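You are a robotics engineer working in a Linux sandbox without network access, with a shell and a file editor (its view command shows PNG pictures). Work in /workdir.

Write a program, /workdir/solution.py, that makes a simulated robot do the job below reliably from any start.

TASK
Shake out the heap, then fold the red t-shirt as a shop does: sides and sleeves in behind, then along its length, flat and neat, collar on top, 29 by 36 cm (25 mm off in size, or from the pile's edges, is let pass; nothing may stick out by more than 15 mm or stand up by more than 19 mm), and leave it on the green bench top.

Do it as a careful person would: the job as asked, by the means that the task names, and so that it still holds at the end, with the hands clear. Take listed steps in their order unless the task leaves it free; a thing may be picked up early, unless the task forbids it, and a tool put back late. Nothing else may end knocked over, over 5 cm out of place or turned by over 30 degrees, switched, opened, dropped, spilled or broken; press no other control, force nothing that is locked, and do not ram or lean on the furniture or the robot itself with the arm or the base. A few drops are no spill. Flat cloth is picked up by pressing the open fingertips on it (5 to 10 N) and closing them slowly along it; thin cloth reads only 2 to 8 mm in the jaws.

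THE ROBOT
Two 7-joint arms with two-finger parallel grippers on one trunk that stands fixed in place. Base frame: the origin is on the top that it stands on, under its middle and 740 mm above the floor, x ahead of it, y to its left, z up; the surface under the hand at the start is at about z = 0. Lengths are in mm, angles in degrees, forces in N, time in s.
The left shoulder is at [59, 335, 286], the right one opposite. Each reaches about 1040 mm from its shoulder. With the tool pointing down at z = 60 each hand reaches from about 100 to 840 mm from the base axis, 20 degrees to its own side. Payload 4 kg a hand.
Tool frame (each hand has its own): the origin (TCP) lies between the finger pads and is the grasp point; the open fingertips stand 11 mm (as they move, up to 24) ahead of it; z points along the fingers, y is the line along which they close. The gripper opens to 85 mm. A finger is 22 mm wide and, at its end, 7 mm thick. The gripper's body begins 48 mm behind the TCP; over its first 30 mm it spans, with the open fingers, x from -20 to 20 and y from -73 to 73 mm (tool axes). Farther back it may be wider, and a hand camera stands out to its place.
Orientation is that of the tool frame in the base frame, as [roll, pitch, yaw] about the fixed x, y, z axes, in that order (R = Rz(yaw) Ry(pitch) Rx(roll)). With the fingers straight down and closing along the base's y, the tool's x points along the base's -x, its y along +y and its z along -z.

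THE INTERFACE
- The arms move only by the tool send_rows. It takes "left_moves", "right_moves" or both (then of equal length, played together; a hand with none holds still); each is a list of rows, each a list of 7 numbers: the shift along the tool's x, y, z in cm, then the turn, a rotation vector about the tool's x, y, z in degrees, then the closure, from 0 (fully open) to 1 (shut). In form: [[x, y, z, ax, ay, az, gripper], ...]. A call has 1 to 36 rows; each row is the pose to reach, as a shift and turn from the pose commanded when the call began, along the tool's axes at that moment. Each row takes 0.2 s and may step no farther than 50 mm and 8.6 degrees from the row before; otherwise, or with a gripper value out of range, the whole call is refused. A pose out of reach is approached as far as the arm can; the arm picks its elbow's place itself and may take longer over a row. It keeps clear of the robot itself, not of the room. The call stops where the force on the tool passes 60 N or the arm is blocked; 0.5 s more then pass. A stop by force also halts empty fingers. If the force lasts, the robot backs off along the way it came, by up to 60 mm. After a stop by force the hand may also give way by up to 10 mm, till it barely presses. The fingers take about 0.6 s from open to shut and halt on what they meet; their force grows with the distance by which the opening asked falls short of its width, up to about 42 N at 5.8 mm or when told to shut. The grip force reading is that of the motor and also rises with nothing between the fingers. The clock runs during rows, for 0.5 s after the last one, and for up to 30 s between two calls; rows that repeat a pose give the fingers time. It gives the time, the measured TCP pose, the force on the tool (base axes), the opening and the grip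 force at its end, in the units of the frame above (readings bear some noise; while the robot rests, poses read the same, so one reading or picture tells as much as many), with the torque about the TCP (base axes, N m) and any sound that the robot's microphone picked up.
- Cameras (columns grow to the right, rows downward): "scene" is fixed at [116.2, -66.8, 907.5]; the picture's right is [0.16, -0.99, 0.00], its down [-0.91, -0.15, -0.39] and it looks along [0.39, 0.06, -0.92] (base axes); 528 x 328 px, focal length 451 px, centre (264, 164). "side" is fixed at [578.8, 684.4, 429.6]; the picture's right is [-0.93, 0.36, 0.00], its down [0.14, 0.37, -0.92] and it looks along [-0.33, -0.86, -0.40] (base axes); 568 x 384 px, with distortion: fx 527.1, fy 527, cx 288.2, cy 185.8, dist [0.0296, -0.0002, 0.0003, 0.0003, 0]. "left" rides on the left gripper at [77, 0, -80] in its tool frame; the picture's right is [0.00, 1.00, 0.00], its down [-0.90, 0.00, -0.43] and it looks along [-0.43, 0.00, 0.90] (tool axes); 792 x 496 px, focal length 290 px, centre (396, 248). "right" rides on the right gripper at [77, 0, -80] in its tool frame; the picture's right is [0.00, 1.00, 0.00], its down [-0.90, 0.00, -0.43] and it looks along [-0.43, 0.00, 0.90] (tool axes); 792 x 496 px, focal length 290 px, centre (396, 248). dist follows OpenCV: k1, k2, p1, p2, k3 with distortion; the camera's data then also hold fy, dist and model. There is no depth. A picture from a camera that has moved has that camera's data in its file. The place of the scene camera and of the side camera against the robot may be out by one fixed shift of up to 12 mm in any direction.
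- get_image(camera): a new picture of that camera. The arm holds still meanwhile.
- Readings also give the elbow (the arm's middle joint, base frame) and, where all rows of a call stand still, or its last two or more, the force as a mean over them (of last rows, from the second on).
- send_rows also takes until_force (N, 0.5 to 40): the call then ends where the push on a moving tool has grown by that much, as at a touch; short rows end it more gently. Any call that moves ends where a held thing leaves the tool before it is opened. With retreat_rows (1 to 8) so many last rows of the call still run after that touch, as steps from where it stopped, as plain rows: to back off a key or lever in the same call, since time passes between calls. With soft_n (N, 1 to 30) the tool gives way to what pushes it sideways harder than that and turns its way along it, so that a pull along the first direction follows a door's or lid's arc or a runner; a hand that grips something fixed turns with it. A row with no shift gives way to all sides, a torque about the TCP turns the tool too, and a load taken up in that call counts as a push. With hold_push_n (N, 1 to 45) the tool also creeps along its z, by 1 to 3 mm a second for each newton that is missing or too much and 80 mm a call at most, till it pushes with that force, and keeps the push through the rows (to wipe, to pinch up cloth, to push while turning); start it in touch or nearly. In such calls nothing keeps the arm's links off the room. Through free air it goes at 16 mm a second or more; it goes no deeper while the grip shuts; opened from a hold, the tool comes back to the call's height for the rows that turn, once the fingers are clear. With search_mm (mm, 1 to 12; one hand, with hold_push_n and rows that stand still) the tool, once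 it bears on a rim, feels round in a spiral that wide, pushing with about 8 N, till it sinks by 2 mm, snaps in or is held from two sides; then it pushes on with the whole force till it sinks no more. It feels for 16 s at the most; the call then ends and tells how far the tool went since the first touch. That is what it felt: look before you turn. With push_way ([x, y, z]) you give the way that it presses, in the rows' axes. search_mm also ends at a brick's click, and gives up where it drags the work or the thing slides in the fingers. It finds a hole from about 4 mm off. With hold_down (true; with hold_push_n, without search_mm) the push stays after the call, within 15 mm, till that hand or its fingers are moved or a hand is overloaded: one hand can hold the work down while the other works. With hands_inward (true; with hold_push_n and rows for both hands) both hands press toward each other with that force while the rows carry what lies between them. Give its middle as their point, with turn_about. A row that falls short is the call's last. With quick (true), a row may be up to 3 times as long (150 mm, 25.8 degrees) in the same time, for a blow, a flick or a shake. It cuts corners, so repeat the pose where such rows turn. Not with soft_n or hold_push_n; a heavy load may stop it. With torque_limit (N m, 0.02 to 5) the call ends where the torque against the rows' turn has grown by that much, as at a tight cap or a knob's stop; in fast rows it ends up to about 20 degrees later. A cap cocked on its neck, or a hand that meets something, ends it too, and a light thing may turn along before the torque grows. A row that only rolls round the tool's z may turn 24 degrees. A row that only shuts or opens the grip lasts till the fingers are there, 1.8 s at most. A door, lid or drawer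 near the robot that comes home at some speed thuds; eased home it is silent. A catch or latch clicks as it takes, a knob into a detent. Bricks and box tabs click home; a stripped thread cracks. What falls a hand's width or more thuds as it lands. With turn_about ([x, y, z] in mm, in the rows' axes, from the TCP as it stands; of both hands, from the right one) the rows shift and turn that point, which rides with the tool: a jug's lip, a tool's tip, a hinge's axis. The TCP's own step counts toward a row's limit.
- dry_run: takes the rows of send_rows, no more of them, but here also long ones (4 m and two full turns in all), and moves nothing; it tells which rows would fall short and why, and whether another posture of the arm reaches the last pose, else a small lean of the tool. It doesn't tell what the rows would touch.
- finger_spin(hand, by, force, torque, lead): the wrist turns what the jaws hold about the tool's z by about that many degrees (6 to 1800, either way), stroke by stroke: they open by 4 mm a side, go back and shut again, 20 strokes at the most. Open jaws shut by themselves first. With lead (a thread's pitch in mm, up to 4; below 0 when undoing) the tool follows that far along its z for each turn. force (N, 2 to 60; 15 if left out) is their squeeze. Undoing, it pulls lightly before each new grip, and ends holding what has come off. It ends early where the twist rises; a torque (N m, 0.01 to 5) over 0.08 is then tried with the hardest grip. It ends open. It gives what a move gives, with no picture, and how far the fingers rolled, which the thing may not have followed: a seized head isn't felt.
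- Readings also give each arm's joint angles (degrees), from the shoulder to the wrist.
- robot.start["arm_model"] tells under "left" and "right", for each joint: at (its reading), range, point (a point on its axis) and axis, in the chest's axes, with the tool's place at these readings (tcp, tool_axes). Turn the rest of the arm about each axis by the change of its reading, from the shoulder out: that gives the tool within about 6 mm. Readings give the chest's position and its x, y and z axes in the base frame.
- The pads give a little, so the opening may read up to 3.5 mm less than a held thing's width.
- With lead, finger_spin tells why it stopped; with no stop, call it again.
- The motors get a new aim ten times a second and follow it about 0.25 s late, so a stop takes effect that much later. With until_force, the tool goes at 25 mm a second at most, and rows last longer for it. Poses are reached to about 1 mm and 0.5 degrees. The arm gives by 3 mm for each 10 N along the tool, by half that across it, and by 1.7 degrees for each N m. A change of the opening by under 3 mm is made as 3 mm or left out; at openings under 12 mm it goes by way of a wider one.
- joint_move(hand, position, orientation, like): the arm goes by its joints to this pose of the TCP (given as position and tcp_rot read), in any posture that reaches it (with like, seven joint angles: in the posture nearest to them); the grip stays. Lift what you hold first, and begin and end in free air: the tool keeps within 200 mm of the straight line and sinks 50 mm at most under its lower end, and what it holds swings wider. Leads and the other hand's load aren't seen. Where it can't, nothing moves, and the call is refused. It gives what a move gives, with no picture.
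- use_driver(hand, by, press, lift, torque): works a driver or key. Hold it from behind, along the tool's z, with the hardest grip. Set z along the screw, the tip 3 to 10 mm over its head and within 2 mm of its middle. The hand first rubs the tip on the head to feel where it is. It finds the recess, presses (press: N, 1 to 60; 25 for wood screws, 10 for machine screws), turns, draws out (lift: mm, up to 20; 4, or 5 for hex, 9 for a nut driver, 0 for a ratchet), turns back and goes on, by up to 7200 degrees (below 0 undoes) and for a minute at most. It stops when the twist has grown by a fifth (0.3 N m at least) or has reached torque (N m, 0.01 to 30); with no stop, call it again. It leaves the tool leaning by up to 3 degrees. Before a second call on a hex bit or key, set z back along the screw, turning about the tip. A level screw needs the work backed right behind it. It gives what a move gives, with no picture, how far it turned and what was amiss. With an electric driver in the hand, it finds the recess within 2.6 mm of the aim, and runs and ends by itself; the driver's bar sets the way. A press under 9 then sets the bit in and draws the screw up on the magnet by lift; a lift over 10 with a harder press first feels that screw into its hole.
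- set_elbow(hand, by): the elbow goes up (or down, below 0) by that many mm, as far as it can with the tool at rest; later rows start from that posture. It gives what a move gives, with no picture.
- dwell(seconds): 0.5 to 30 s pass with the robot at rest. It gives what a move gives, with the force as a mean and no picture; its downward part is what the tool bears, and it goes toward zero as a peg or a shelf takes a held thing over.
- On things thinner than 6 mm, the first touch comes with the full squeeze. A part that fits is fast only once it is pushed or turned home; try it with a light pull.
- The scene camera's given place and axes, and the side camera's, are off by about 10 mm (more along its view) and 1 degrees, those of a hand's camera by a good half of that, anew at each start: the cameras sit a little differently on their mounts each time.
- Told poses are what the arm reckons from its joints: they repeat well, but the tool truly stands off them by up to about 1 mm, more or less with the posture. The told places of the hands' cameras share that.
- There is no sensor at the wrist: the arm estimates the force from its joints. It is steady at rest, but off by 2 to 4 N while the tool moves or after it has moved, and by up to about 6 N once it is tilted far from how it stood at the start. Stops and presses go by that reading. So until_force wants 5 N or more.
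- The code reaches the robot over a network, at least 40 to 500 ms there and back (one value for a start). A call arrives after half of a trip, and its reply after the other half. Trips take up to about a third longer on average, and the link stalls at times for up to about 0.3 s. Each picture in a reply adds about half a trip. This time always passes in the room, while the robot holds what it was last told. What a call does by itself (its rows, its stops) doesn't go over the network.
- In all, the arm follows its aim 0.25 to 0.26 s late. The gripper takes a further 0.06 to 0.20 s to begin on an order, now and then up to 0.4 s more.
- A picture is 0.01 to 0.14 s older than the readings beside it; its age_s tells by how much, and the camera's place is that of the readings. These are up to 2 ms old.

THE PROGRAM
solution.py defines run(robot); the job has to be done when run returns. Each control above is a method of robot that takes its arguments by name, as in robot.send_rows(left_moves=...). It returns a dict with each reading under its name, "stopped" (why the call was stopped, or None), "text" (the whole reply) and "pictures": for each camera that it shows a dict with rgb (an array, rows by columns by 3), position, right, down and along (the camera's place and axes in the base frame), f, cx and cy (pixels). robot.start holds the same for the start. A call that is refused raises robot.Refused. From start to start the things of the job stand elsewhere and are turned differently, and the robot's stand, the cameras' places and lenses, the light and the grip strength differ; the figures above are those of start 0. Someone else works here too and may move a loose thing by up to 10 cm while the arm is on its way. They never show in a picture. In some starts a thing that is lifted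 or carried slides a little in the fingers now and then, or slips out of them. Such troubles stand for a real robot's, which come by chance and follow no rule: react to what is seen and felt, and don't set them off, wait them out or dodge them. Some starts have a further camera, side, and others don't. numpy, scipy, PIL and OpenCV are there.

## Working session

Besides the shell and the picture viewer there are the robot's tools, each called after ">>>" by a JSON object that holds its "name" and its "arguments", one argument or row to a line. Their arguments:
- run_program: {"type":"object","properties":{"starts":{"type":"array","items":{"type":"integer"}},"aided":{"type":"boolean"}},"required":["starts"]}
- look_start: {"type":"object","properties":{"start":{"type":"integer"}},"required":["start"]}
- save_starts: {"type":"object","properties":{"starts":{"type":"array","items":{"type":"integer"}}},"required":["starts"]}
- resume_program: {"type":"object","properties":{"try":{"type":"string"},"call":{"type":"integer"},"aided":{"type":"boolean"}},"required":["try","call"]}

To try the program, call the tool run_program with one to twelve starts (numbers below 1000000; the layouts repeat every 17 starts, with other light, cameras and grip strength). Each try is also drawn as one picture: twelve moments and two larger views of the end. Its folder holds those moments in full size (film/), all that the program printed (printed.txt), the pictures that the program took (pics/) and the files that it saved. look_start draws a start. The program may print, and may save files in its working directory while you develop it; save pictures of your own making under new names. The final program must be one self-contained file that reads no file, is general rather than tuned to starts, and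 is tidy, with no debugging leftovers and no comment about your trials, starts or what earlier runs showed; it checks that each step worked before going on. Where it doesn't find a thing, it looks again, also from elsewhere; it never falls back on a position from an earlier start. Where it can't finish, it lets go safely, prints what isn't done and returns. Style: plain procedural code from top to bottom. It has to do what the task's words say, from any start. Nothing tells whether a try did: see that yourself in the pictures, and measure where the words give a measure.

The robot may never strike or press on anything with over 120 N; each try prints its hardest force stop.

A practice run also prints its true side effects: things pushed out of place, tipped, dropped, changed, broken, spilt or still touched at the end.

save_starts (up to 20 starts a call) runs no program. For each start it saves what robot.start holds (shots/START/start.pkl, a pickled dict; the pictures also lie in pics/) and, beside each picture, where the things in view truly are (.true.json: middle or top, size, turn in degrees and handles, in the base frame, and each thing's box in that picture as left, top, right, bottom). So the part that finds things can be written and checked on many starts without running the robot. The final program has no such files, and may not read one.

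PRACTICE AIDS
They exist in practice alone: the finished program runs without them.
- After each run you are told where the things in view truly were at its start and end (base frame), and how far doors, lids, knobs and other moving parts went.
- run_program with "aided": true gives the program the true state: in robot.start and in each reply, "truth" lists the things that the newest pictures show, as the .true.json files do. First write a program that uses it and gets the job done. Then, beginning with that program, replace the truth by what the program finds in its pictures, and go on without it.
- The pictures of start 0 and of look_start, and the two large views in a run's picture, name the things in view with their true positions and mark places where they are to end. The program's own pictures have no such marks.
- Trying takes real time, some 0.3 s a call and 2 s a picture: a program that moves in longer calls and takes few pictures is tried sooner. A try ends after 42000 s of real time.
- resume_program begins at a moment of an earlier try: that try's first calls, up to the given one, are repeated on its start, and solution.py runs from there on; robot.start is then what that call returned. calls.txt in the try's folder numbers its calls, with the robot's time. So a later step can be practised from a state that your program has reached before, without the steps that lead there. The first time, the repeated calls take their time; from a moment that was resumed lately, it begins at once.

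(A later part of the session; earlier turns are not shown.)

View /workdir/v/a.png

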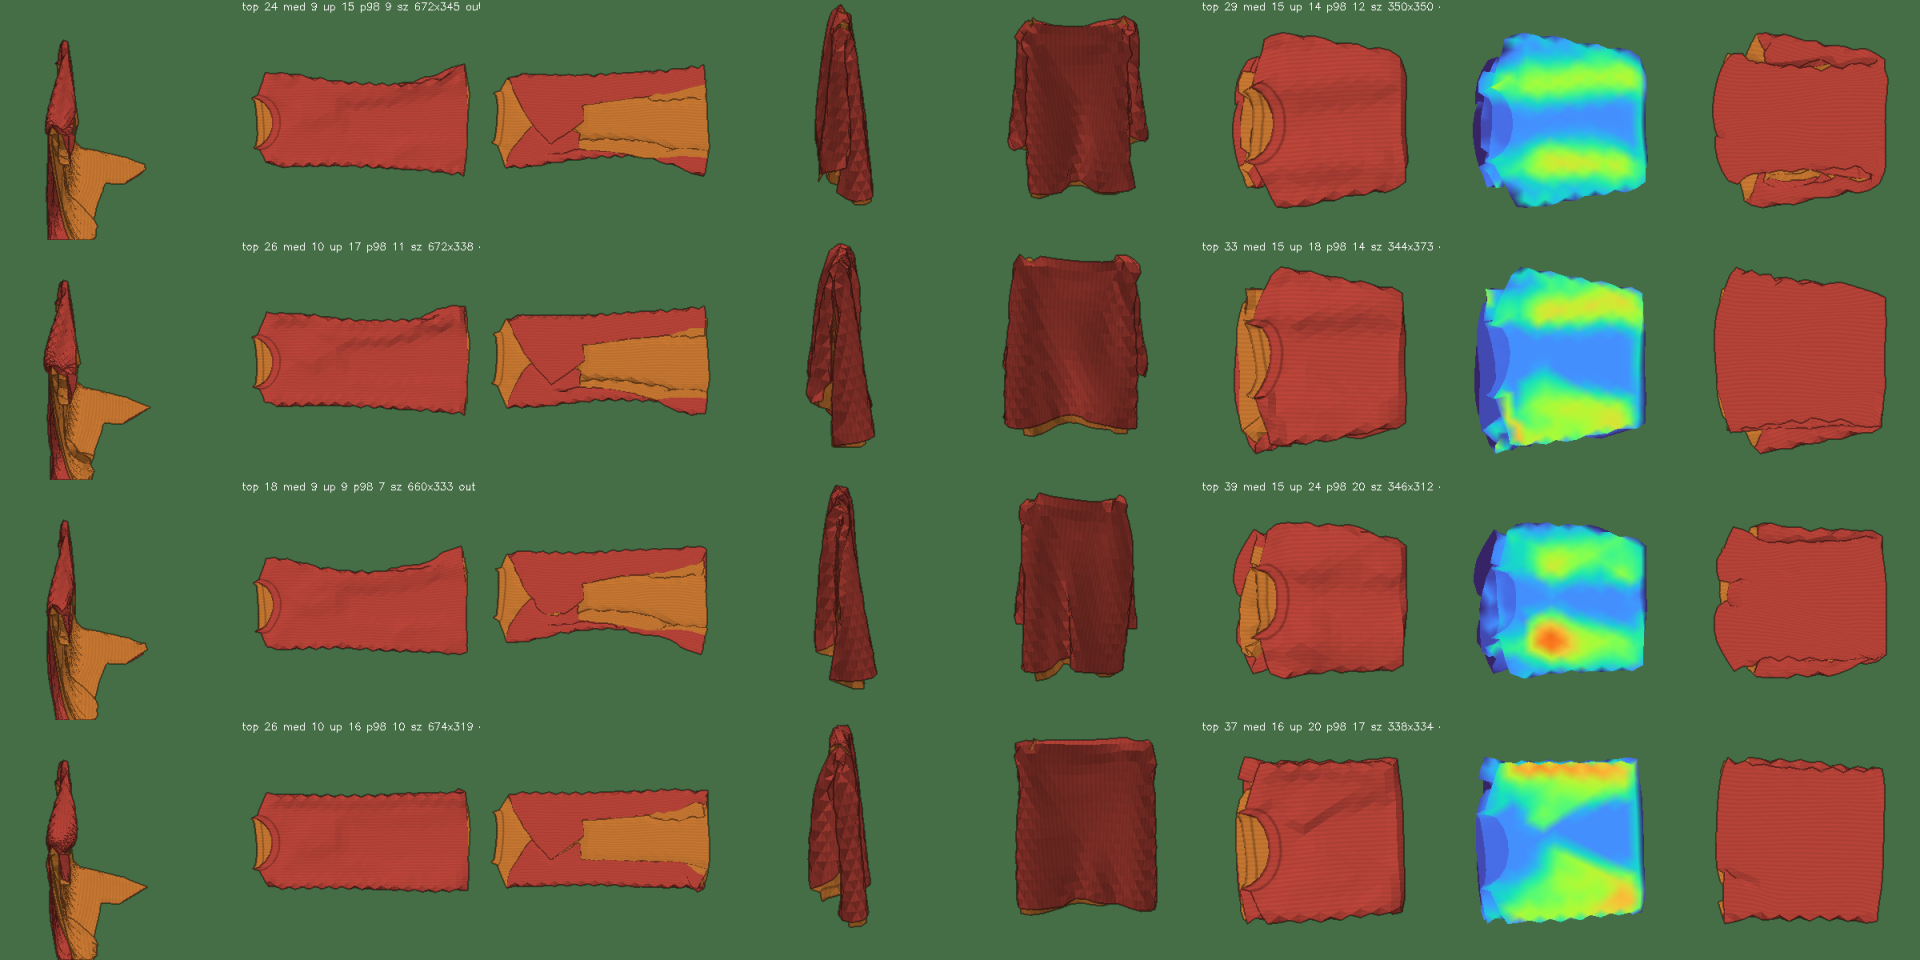

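```bash
cd /workdir; wc -l src/*; cat src/a_motion.py
```

```text
  297 src/a_motion.py
  233 src/b_vision.py
  236 src/c_shirt.py
  165 src/d_hands.py
  297 src/e_steps.py
   49 src/z_dev.py
 1277 total
"""Shake out a heaped t-shirt and fold it as a shop does, with two arms and their hand cameras."""
import itertools

import cv2
import numpy as np
from scipy.optimize import least_squares
from scipy.spatial import cKDTree
from scipy.spatial.transform import Rotation as Rot

HANDS = ("left", "right")
OTHER = {"left": "right", "right": "left"}
SIDE = {"left": 1, "right": -1}
UPPER_ARM, FOREARM, WRIST_TO_TIPS, SHOULDER_HEIGHT = 420.8, 314.3, 331.0, 286.0
# Balls that cover a gripper, its camera and the wrist: tool x, y, z and radius.
HAND_BALLS = np.array([[0, 0, 8, 14], [0, 45, -60, 28], [0, -45, -60, 28], [0, 0, -100, 44], [80, 0, -82, 22],
                       [-45, 0, -110, 24], [55, 24, -155, 26], [55, -24, -155, 26], [0, 0, -170, 46],
                       [0, 0, -240, 52], [0, 0, -310, 56]], float)
ARM_RADII = np.r_[HAND_BALLS[:, 3], 50, 50, 50, 58, 52, 52, 52]

# What is known of the robot and the room, and the last readings.
W = {}


class Trouble(Exception):
    """A step did not work out."""


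class OutOfReach(Trouble):
    """A step can't be done where the shirt lies."""


def unit(v):
    return np.asarray(v, float) / max(np.linalg.norm(v), 1e-9)


def heading(v):
    return np.degrees(np.arctan2(v[1], v[0]))


def direction(angle):
    return np.array([np.cos(np.radians(angle)), np.sin(np.radians(angle))])


def axes_of(angle):
    """Rows: the direction at this angle, and the one to its left."""
    return np.array([direction(angle), direction(angle + 90)])


def wrap(angle):
    return (angle + 180) % 360 - 180


def at(xy, z):
    return np.array([xy[0], xy[1], z], float)


# ---------------------------------------------------------------- arms
# A hand's state: the place of its fingertips (3), the way in which its camera stands out (yaw), the opening,
# and its lean (2) beyond the tilt that the arm needs at that place.

def load_arms(start):
    W["arm"], W["shoulder"], W["state"] = {}, {}, {}
    chest = np.array(start["chest position"], float)
    for hand in HANDS:
        model = start["arm_model"][hand]
        axes = np.array([unit(a) for a in model["axis"]])
        points = np.array(model["point"]) + chest
        W["arm"][hand] = dict(at=np.array(model["at"]), limits=np.array(model["range"]).T, axes=axes, points=points,
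                              skew=np.array([np.cross(np.eye(3), a) for a in axes]), tcp=model["tcp"] + chest,
                              tool=Rot.from_matrix(np.array(model["tool_axes"]).T).as_matrix())
        W["shoulder"][hand] = points[0, :2]
        sync(hand)


def forward(hand, q):
    """Tool place and axes, and the joints' places and axes, for a stack of postures."""
    arm = W["arm"][hand]
    a = np.radians(q - arm["at"])[..., None, None]
    turns = np.eye(3) + np.sin(a) * arm["skew"] + (1 - np.cos(a)) * (arm["skew"] @ arm["skew"])
    links = np.diff(np.vstack([arm["points"], arm["tcp"]]), axis=0)
    for j in range(1, 7):
        turns[:, j] = turns[:, j - 1] @ turns[:, j]
    ends = arm["points"][0] + np.cumsum((turns @ links[..., None])[..., 0], axis=1)
    joints = np.concatenate([np.broadcast_to(arm["points"][0], (len(q), 1, 3)), ends[:, :6]], axis=1)
    return ends[:, 6], turns[:, 6] @ arm["tool"], joints, (turns @ arm["axes"][..., None])[..., 0]


def cover(place, turn, joints):
    shoulder, elbow, wrist = joints[:, 1:2], joints[:, 3:4], joints[:, 5:6]
    return np.concatenate([place[:, None] + HAND_BALLS[:, :3] @ turn.transpose(0, 2, 1),
                           wrist + (elbow - wrist) * np.array([.25, .5, .75, 1])[:, None],
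                           elbow + (shoulder - elbow) * np.array([.25, .5, .75])[:, None]], axis=1)


def follow(hand, places, turns):
    """Postures that the arm takes along several paths, the balls that cover it, and how far it falls short."""
    low, high = W["arm"][hand]["limits"]
    q = np.tile(np.array(W["reply"][hand + "_joint angles"], float), (len(places), 1))
    place, turn, joints, axes = forward(hand, q)
    postures, balls, short = [], [], []
    for k in range(places.shape[1]):
        for step in range(3):
            d = turns[:, k] @ turn.transpose(0, 2, 1)
            error = np.c_[(places[:, k] - place) / 300, (d - d.transpose(0, 2, 1))[:, [2, 0, 1], [1, 2, 0]] / 2]
            if step == 2:
                break
            jac = np.concatenate([np.cross(axes, place[:, None] - joints) / 300, axes], axis=2)
            jac = jac * ((q > low) & (q < high) | (step == 0))[..., None]
            dq = jac @ np.linalg.solve(jac.transpose(0, 2, 1) @ jac + 1e-3 * np.eye(6), error[..., None])
            q = np.clip(q + np.clip(np.degrees(dq[..., 0]), -25, 25), low, high)
            place, turn, joints, axes = forward(hand, q)
        postures.append(q)
        balls.append(cover(place, turn, joints))
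        short.append(300 * np.linalg.norm(error, axis=1))
    return np.stack(postures, 1), np.stack(balls, 1), np.stack(short, 1)


def tilt_for(hand, places):
    """The least tilt of the fingers (a rotation vector) that leaves the arm at ease and the wrist off the wall."""
    out = places[:, :2] - W["shoulder"][hand]
    reach = np.linalg.norm(out, axis=1)[:, None]
    tilts = np.arange(-35, 120, 1.0)
    a = reach - WRIST_TO_TIPS * np.sin(np.radians(tilts))
    b = places[:, 2:] + WRIST_TO_TIPS * np.cos(np.radians(tilts)) - SHOULDER_HEIGHT
    span = np.hypot(a, b)
    bend = np.arccos(np.clip((span ** 2 - UPPER_ARM ** 2 - FOREARM ** 2) / (2 * UPPER_ARM * FOREARM), -1, 1))
    lift = np.arctan2(a, b) - np.arctan2(FOREARM * np.sin(bend), UPPER_ARM + FOREARM * np.cos(bend))
    wrist = 180 - tilts - np.degrees(lift + bend)
    strain = ((np.maximum(span - 700, 0) / 3) ** 2 + (np.maximum(275 - span, 0) / 3) ** 2
              + np.maximum(wrist - 100, 0) ** 2 + np.maximum(12 - wrist, 0) ** 2 + (np.maximum(90 - a, 0) / 10) ** 2)
    cost = strain + 2 * np.abs(tilts)
    weight = np.exp(cost.min(1, keepdims=True) - cost)
    tilt = np.c_[out[:, 1], -out[:, 0]] / reach * ((weight * tilts).sum(1) / weight.sum(1))[:, None]
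    if "bench" in W:
        back, left = W["bench"]["axes"]
        need = np.clip((places[:, :2] @ back - W["bench"]["wall"] + 130) / 3, -90, 32)
        tilt -= np.maximum(need + tilt @ left, 0)[:, None] * left
    return tilt


def tips_ahead(opening):
    """How far the fingertips stand ahead of the TCP."""
    return 11 + 53 * (np.cos(np.arcsin((opening / 2 - 5.1) / 57)) - 0.755)


def tips_offset(turns, opening):
    """From the TCP to the middle between the fingertips, taken at the height of their lowest corner."""
    axes = turns.as_matrix()
    sag = 8 * np.abs(axes[..., 2, 0:1]) + opening / 2 * np.abs(axes[..., 2, 1:2])
    return axes[..., 2] * tips_ahead(opening) - sag * [0, 0, 1]


def tool_poses(hand, states):
    lean = np.c_[tilt_for(hand, states[:, :3]) + states[:, 5:7], np.zeros(len(states))]
    upright = Rot.from_euler("xz", np.c_[np.full(len(states), 180), states[:, 3]], degrees=True)
    turns = Rot.from_rotvec(lean, degrees=True) * upright
    return states[:, :3] - tips_offset(turns, states[:, 4:5]), turns


def azimuth(hand, place):
    return heading(np.asarray(place[:2]) - W["shoulder"][hand])


def sync(hand):
    """Take the hand's state from its readings."""
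    reply, arm = W["reply"], W["arm"][hand]
    turn = Rot.from_euler("xyz", reply[hand + "_tcp_rot"], degrees=True)
    z = turn.apply([0, 0, 1])
    opening = W["state"][hand][4] if hand in W["state"] else min(reply[hand + "_gripper_width"], 85)
    place = reply[hand + "_position"] + tips_offset(turn, opening)
    lean = unit(np.cross([0, 0, -1], z)) * np.degrees(np.arccos(np.clip(-z[2], -1, 1)))
    yaw = heading((Rot.from_rotvec(-lean, degrees=True) * turn).apply([1, 0, 0]))
    near = azimuth(hand, place) - reply[hand + "_joint angles"][6] * arm["axes"][6] @ arm["tool"][:, 2]
    W["state"][hand] = np.r_[place, near + wrap(yaw - near), opening, lean[:2] - tilt_for(hand, place[None])[0]]


def place_of(hand):
    return W["state"][hand][:3].copy()


def pose(place=None, yaw=None, opening=None, lean=None):
    """A hand's goal; what is left out stays as it is."""
    goal = np.full(7, np.nan)
    for part, value in ((slice(0, 3), place), (3, yaw), (4, opening), (slice(5, 7), lean)):
        if value is not None:
            goal[part] = value
    return goal


def trace(ways, quick=False, parts=12):
    """Row by row states of both hands through waypoints: dicts of goals by hand, maybe with speed and rows."""
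    now = W["state"]
    rows = {hand: [] for hand in HANDS}
    fine = np.linspace(0, 1, parts + 1)
    for way in ways:
        goal = {hand: np.where(np.isnan(way[hand]), now[hand], way[hand]) if hand in way else now[hand]
                for hand in HANDS}
        need = np.full(parts, way.get("rows", 1) / parts)
        for hand in HANDS:
            if hand in way:
                places, turns = tool_poses(hand, now[hand] + fine[:, None] * (goal[hand] - now[hand]))
                angles = np.degrees((turns[:-1].inv() * turns[1:]).magnitude())
                lengths = np.linalg.norm(np.diff(places, axis=0), axis=1)
                need = np.maximum(need, np.maximum(angles / (20 if quick else 7.4),
                                                   5 * lengths / way.get("speed", 235)))
        clock = np.r_[0, np.cumsum(need)]
        count = int(np.ceil(clock[-1] - 0.02))
        shares = np.interp(np.arange(1, count + 1) * clock[-1] / count, clock, fine)
        for hand in HANDS:
            rows[hand].append(now[hand] + shares[:, None] * (goal[hand] - now[hand]))
        now = goal
    return {hand: np.vstack(rows[hand]) for hand in HANDS}


def room_gaps(balls):
    """Least clearance between an arm and the walls, the things past the bench's end, the post and the arms' feet."""
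    x, y, z = balls[..., 0], balls[..., 1], balls[..., 2]
    gaps = np.hypot(x + 0.2 * np.maximum(z - 90, 0), y) - np.where(z < 150, 65, 25)
    for foot in W["shoulder"].values():
        apart = np.hypot(np.hypot(x - foot[0], y - foot[1]), np.maximum(z - SHOULDER_HEIGHT, 0)) - 50
        gaps[..., :-3] = np.minimum(gaps, apart)[..., :-3]
    gaps[..., 1:] = np.minimum(gaps, z)[..., 1:]
    if "bench" in W:
        bench = W["bench"]
        back, left = np.moveaxis(balls[..., :2] @ bench["axes"].T, -1, 0)
        gaps = np.minimum(gaps, np.minimum(bench["wall"] - back, left - bench["right"]))
        for past, height in ((80, 100), (200, 350)):
            gaps = np.minimum(gaps, np.hypot(np.maximum(bench["left"] + past - left, 0), np.maximum(z - height, 0)))
    return (gaps - ARM_RADII).min(-1)


def rehearse(traces):
    """For each trace, how badly (in mm) it would fall short, pass a joint's end or come too near to something,
    and how far the elbows would have drifted sideways by its end."""
    length = max(len(t["left"]) for t in traces)
    risk, drift, body = np.zeros(len(traces)), np.zeros(len(traces)), {}
    for hand in HANDS:
        states = np.stack([np.vstack([t[hand]] + [t[hand][-1:]] * (length - len(t[hand]))) for t in traces])
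        if (states == W["state"][hand]).all():
            states = states[:, :1]
        distinct, index = np.unique(states.reshape(-1, 7), axis=0, return_inverse=True)
        places, turns = tool_poses(hand, distinct)
        index = index.reshape(len(traces), -1)
        q, body[hand], short = follow(hand, places[index], turns.as_matrix()[index])
        low, high = W["arm"][hand]["limits"]
        risk += np.maximum(short - 4, 0).max(1) + np.maximum(4 - np.minimum(q - low, high - q), 0).max((1, 2))
        risk += np.maximum(14 - room_gaps(body[hand]), 0).max(1)
        drift += np.abs(q[:, -1, 2])
    apart = np.linalg.norm(body["left"][:, :, :, None] - body["right"][:, :, None], axis=-1)
    return risk + np.maximum(16 - (apart - ARM_RADII[:, None] - ARM_RADII).min((1, 2, 3)), 0), drift


def play(rows, **options):
    """Send a trace; it is trouble if it doesn't run to its end."""
    hands = [hand for hand in HANDS if (rows[hand] != W["state"][hand]).any()] or ["left"]
    for first in range(0, len(rows["left"]), 36):
        call, ends = {}, {}
        for hand in hands:
            states = rows[hand][first:first + 36]
            places, turns = tool_poses(hand, np.vstack([W["state"][hand], states]))
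            back = turns[0].inv()
            call[hand + "_moves"] = np.c_[back.apply(places[1:] - places[0]) / 10,
                                          (back * turns[1:]).as_rotvec(degrees=True),
                                          np.clip(1 - states[:, 4] / 85, 0, 1)].tolist()
            ends[hand] = states[-1].copy(), places[-1]
        reply = W["reply"] = W["robot"].send_rows(**call, **options)
        missed = 0
        for hand, (state, place) in ends.items():
            if not reply["stopped"]:
                W["state"][hand] = state
            elif reply[hand + "_gripper_width"] > 16 or W["state"][hand][4] > 0:
                W["state"][hand][4] = min(reply[hand + "_gripper_width"], 85)
            miss = np.linalg.norm(place - reply[hand + "_position"])
            missed = max(missed, miss)
            if reply["stopped"] or miss > 15 or miss > 5 and state[2] > 100 and state[4] > 0:
                sync(hand)
        report(call, options, missed)  #DEV
        if reply["stopped"] or missed > 30:
            raise Trouble(reply["stopped"] or "an arm fell short")


def move(*ways, quick=False):
    rows = trace(ways, quick, 96)
    risk = rehearse([rows])[0][0]
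    log("risk", round(risk), why(rows)) if risk > 0 else None  #DEV
    if risk > 25:
        raise Trouble("the way is not free")
    play(rows, **({"quick": True} if quick else {}))


def choose(plans, extra=0, limit=25):
    """The index of the best of several lists of waypoints; None if none is free enough."""
    traces = [trace(ways) for ways in plans]
    risk, drift = rehearse(traces)
    best = int(np.argmin(6 * risk + 0.15 * drift + [len(t["left"]) for t in traces] + np.asarray(extra)))
    log("choose", best, "of", len(plans), "risk", round(risk[best]), "rows", len(traces[best]["left"]), why(traces[best]) if risk[best] else "")  #DEV
    return best if risk[best] <= limit else None
```

```bash
cd /workdir; cat src/b_vision.py
```

```text
# ---------------------------------------------------------------- pictures

CELL = 2.0
CORNER = np.array([-400.0, -1100.0])
GRID = np.stack(np.meshgrid(CORNER[0] + CELL * np.arange(700), CORNER[1] + CELL * np.arange(1100), indexing="ij"),
                -1).astype(np.float32)


def shoot(camera):
    return labelled(W["robot"].get_image(camera=camera)["pictures"][camera], camera)


def labelled(picture, camera):
    """A picture with its camera's name and the pixels that the hand's own fingers leave free."""
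    free = np.ones(np.shape(picture["rgb"])[:2], np.uint8)
    if camera in HANDS:
        half, tips = W["state"][camera][4] / 2, tips_ahead(W["state"][camera][4]) + 4
        for side in (1, -1):
            finger = np.array([(-14, half - 5, tips), (-14, half + 11, tips), (14, half - 5, tips - 10),
                               (16, half + 27, -24), (22, half + 60, -50), (40, half - 12, -40)]) * [1, side, 1]
            seen = (finger - [77, 0, -80]) @ np.array([[0, 1, 0], [-0.902, 0, -0.431], [-0.431, 0, 0.902]]).T
            pixels = [picture["cx"], picture["cy"]] + picture["f"] * seen[:, :2] / seen[:, 2:]
            cv2.fillConvexPoly(free, cv2.convexHull(pixels.astype(np.int32)), 0)
        free[int(picture["cy"] + 0.74 * picture["f"]):] = 0
    return dict(picture, name=camera, free=free > 0)


def camera_of(picture, fix=None):
    """The camera's place and its axes (columns), set right by what the survey found."""
    axes = np.array([picture[k] for k in ("right", "down", "along")], float).T
    if fix is None:
        fix = W["fix"].get(picture["name"], np.zeros(6))
    return picture["position"] + axes @ fix[:3], axes @ Rot.from_rotvec(fix[3:], degrees=True).as_matrix()


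def to_bench(picture, pixels, fix=None):
    """Where the rays through these pixels meet the bench top, and how long they are."""
    place, axes = camera_of(picture, fix)
    rays = np.c_[(pixels + 0.5 - [picture["cx"], picture["cy"]]) / picture["f"], np.ones(len(pixels))] @ axes.T
    depth = place[2] / np.maximum(-rays[:, 2], 0.05)
    return place[:2] + rays[:, :2] * depth[:, None], depth * np.linalg.norm(rays, axis=1)


def sample(picture, image, points, height):
    """An image's values at points of a level plane; zero where the camera doesn't see them."""
    place, axes = camera_of(picture)
    seen = points @ axes[:2].astype(np.float32) + ((at((0, 0), height) - place) @ axes).astype(np.float32)
    scale = np.float32(picture["f"]) / np.maximum(seen[..., 2], 1e-3)
    return cv2.remap(image, (seen[..., 0] * scale + np.float32(picture["cx"] - 0.5)).clip(-9, 9999),
                     (seen[..., 1] * scale + np.float32(picture["cy"] - 0.5)).clip(-9, 9999), cv2.INTER_LINEAR)


def colours(picture):
    """Masks of the red cloth, the green top and brown wood."""
    rgb = cv2.GaussianBlur(np.asarray(picture["rgb"], np.float32), (0, 0), 0.7) + 4
    red, blue = np.log(rgb[..., 0] / rgb[..., 1]), np.log(rgb[..., 2] / rgb[..., 1])
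    if picture["name"] not in W["cast"]:
        greenish = (red < -0.1) & (blue < -0.05) & (rgb[..., 1] > 35) & picture["free"]
        if greenish.sum() > 2000:
            W["cast"][picture["name"]] = np.median(red[greenish]), np.median(blue[greenish])
    top_red, top_blue = W["cast"].get(picture["name"], (-0.35, -0.3))
    red, blue = red - top_red, blue - top_blue
    warm = (red > 0.65) & picture["free"]
    cloth = warm & (blue > -0.16)
    return cloth, (red < 0.14) & (np.abs(blue) < 0.16) & (rgb[..., 1] > 20) & picture["free"], warm & ~cloth


def cell_of(points):
    index = np.round((np.asarray(points) - CORNER) / CELL).astype(int)
    return index[..., 0].clip(0, GRID.shape[0] - 1), index[..., 1].clip(0, GRID.shape[1] - 1)


def disc(radius):
    return cv2.getStructuringElement(cv2.MORPH_ELLIPSE, (2 * int(radius / CELL) + 1,) * 2)


def evidence(pictures):
    """For each cell of the bench and each picture, how much it shows cloth and how much bare top."""
    cloth, bare = [], []
    for picture in pictures:
        red, green, wood = colours(picture)
        both = sample(picture, np.dstack([red, green, wood]).astype(np.float32), GRID, 2.0)
        cloth.append(both[..., 0])
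        bare.append(both[..., 1] + both[..., 2])
    return np.array(cloth), np.array(bare)


def shirt_mask(pictures, footprint=False):
    """The shirt as seen from above; with footprint, only where no picture shows the bare top."""
    cloth, bare = evidence(pictures)
    if footprint:
        mask = (cloth.max(0) > 0.5) & (bare.max(0) < 0.5)
    else:
        near = np.array([1 / np.maximum(((GRID - np.float32(p["position"][:2])) ** 2).sum(-1) + p["position"][2] ** 2,
                                        1) ** 2 for p in pictures])
        mask = (((cloth - bare) * near).sum(0) > 0) & (cloth.max(0) > 0.3)
    mask = cv2.morphologyEx((mask & W["area"]).astype(np.uint8), cv2.MORPH_OPEN, disc(3))
    count, labels, stats, _ = cv2.connectedComponentsWithStats(cv2.morphologyEx(mask, cv2.MORPH_CLOSE, disc(4)))
    on_bench = np.bincount(labels[W["top"]], minlength=count)[1:]
    if count < 2 or on_bench.max() * CELL ** 2 < 1000:
        return None
    outer = cv2.findContours((labels == 1 + on_bench.argmax()).astype(np.uint8), cv2.RETR_EXTERNAL,
                             cv2.CHAIN_APPROX_NONE)[0]
    return cv2.drawContours(np.zeros_like(mask), outer, 0, 1, -1)


def outline_of(mask):
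    contour = max(cv2.findContours(mask, cv2.RETR_EXTERNAL, cv2.CHAIN_APPROX_NONE)[0], key=len)
    return CORNER + CELL * contour[:, 0, ::-1]


# ---------------------------------------------------------------- the room

def green_rim(picture):
    """Pixels on the rim of the green top, the rim's direction at each, and some pixels from its inside."""
    green = cv2.morphologyEx(colours(picture)[1].astype(np.uint8), cv2.MORPH_OPEN, np.ones((7, 7)))
    count, labels, stats, _ = cv2.connectedComponentsWithStats(green)
    green = ((stats[:, cv2.CC_STAT_AREA] > 5000)[labels] & (green > 0)).astype(np.uint8)
    rim = cv2.morphologyEx(green, cv2.MORPH_GRADIENT, np.ones((3, 3)))
    rim &= cv2.erode(picture["free"].astype(np.uint8), np.ones((13, 13)), borderValue=0)
    rows, columns = [index[::5] for index in np.nonzero(rim)]
    slope = np.gradient(cv2.GaussianBlur(green.astype(np.float32), (0, 0), 4))
    along = np.c_[slope[0][rows, columns], -slope[1][rows, columns]]
    along /= np.maximum(np.linalg.norm(along, axis=1, keepdims=True), 1e-9)
    return np.c_[columns, rows].astype(float), along, 4.0 * np.argwhere(green[::4, ::4])[:, ::-1]


def fit_bench(pictures):
    """Fit a rectangle to the green top, and with it the small errors of the two hand cameras."""
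    rims, alongs, _ = zip(*[green_rim(p) for p in pictures])
    rim, length = map(np.concatenate, zip(*[to_bench(p, r) for p, r in zip(pictures, rims)]))
    step = np.vstack([to_bench(p, r + a)[0] for p, r, a in zip(pictures, rims, alongs)]) - rim
    outward, weight = np.degrees(np.arctan2(step[:, 0], -step[:, 1])), 600 / length * (length < 1400)

    def edges(angle):
        """The places of the front, back, right and left edges if the top is turned so, and the votes for them."""
        found = []
        for axis, facing in ((0, 180), (0, 0), (1, -90), (1, 90)):
            bins = ((rim @ axes_of(angle)[axis] + 2000) / 5).astype(int).clip(0, 800)
            votes = np.bincount(bins, (np.abs(wrap(outward - angle - facing)) < 10) * (weight > 0), 801)
            votes = np.convolve(votes[:800], [1, 2, 3, 3, 3, 2, 1], "same")
            found.append((5 * votes.argmax() - 1997.5, votes.max()))
        return np.array(found).T

    angle = max(np.arange(-45, 45, 1.0), key=lambda angle: edges(angle)[1].sum())
    if np.diff(edges(angle)[0]) @ [1, 0, -1] > 0:
        angle -= 90 * np.sign(angle)
    guess = np.r_[angle, edges(angle)[0], np.zeros(12)]
    spread = np.r_[5, [40] * 4, [4, 4, 9, 0.5, 0.5, 0.5] * 2]
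    side = np.abs(wrap(outward[:, None] - angle - [180, 0, -90, 90])).argmin(1)
    weight *= np.abs((outward - angle + 45) % 90 - 45) < 12

    def gaps(x):
        points = np.vstack([to_bench(p, r, x[5:].reshape(2, 6)[HANDS.index(p["name"])])[0]
                            for p, r in zip(pictures, rims)]) @ axes_of(x[0]).T
        return points[np.arange(len(side)), side // 2] - x[1 + side]

    x = guess
    for gate in (25, 12, 6):
        trust = weight * (np.abs(gaps(x)) * weight < gate) / 4
        x = least_squares(lambda x: np.r_[gaps(x) * trust, (x - guess) / spread], x,
                          loss="soft_l1", f_scale=0.5, x_scale=spread, max_nfev=12).x
    log("bench", x.round(2).tolist(), np.bincount(side[trust > 0]), np.abs(gaps(x)[trust > 0]).mean().round(2))  #DEV
    W["fix"] = dict(zip(HANDS, x[5:].reshape(2, 6)))
    W["bench"] = dict(angle=x[0], axes=axes_of(x[0]), front=x[1], wall=x[2], right=x[3], left=x[4])
    for hand in HANDS:
        sync(hand)


def map_room(pictures):
    """Mark the bench top, and for each cell how far it is from anything on which cloth can't lie."""
    bench = W["bench"]
    back, left = np.moveaxis(GRID @ bench["axes"].T, -1, 0)
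    strip = (back > bench["front"]) & (back < bench["wall"]) & (left > bench["right"])
    W["top"], W["area"] = strip & (left < bench["left"]), strip & (left < bench["left"] + 85)
    cloth, bare = evidence(pictures)
    seen = np.max([sample(p, p["free"].astype(np.float32), GRID, 2.0) for p in pictures], axis=0) > 0.5
    free = (((cloth + bare).max(0) > 0.5) | W["top"] & ~seen) & strip & (left < bench["left"] + 60)
    free = cv2.morphologyEx(free.astype(np.uint8), cv2.MORPH_CLOSE, disc(12))
    _, labels, stats, _ = cv2.connectedComponentsWithStats(1 - free)
    free[(stats[:, cv2.CC_STAT_AREA] * CELL ** 2 < 5000)[labels]] = 1
    for x, y, radius in [(*foot, 50) for foot in W["shoulder"].values()] + [(0, 0, 60)]:
        free[np.hypot(GRID[..., 0] - x, GRID[..., 1] - y) < radius] = 0
    W["room"] = CELL * (cv2.distanceTransform(free, cv2.DIST_L2, 5) - cv2.distanceTransform(1 - free, cv2.DIST_L2, 5))


def raise_elbows():
    """Bring an elbow that has drifted sideways back up."""
    for hand in HANDS:
        angles = W["reply"][hand + "_joint angles"]
        if angles[1] < 5 or abs(angles[2]) > 75:
            out = azimuth(hand, place_of(hand))
            W["reply"] = W["robot"].joint_move(
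                hand=hand, position=W["reply"][hand + "_position"], orientation=W["reply"][hand + "_tcp_rot"],
                like=[-out, 18, 0, 58, 0, 98, float(wrap(out - W["state"][hand][3]))])
            log("joint_move", hand, I(angles), I(W["reply"][hand + "_joint angles"]), W["reply"]["clock"])  #DEV
            angles = W["reply"][hand + "_joint angles"]
            sync(hand)
        if abs(angles[2]) > 20 and angles[1] > 11:
            W["reply"] = W["robot"].set_elbow(hand=hand, by=100)
            log("elbow", hand, I(angles), I(W["reply"][hand + "_joint angles"]), W["reply"]["clock"])  #DEV
            sync(hand)


def survey():
    """Look round from two spots well inside the green top."""
    first = [labelled(p, name) for name, p in W["robot"].start["pictures"].items()]
    green = np.vstack([to_bench(p, green_rim(p)[2])[0] for p in first])
    hull = cv2.convexHull(green[np.linalg.norm(green, axis=1) < 1300].astype(np.float32))
    spots, merits = {}, {}
    for hand in HANDS:
        reach, angle = np.array(list(itertools.product((470, 430, 390, 350), range(-70, 71, 5)))).T
        spots[hand] = W["shoulder"][hand] + (reach * direction(angle)).T
        inside = [cv2.pointPolygonTest(hull, tuple(p), True) for p in spots[hand]]
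        merits[hand] = (np.minimum(inside, 170) + 0.2 * reach - 0.3 * np.abs(angle)
                        - 0.03 * np.linalg.norm(spots[hand] - place_of(hand)[:2], axis=1))
    apart = (spots["left"][:, None] - spots["right"]) @ unit(place_of("left") - place_of("right"))[:2]
    merit = merits["left"][:, None] + merits["right"] + np.minimum(apart, 320)
    spots = {hand: spots[hand][k] for hand, k in zip(HANDS, np.unravel_index(merit.argmax(), merit.shape))}
    log("perch", spots)  #DEV
    ahead = np.mean([azimuth(hand, spots[hand]) for hand in HANDS])
    move({hand: pose(at(spots[hand], 250), opening=85, lean=(0, 0)) for hand in HANDS},
         {hand: pose(yaw=ahead) for hand in HANDS})
    raise_elbows()
    pictures = [p for p in first if p["name"] in HANDS]
    for turn, height in ((80, 380), (-80, 380), (0, 380)):
        move({hand: pose(at(spots[hand], height), ahead + turn) for hand in HANDS})
        pictures += [shoot(hand) for hand in HANDS]
    fit_bench(pictures)
    map_room(pictures)
    return pictures[-6:]
```

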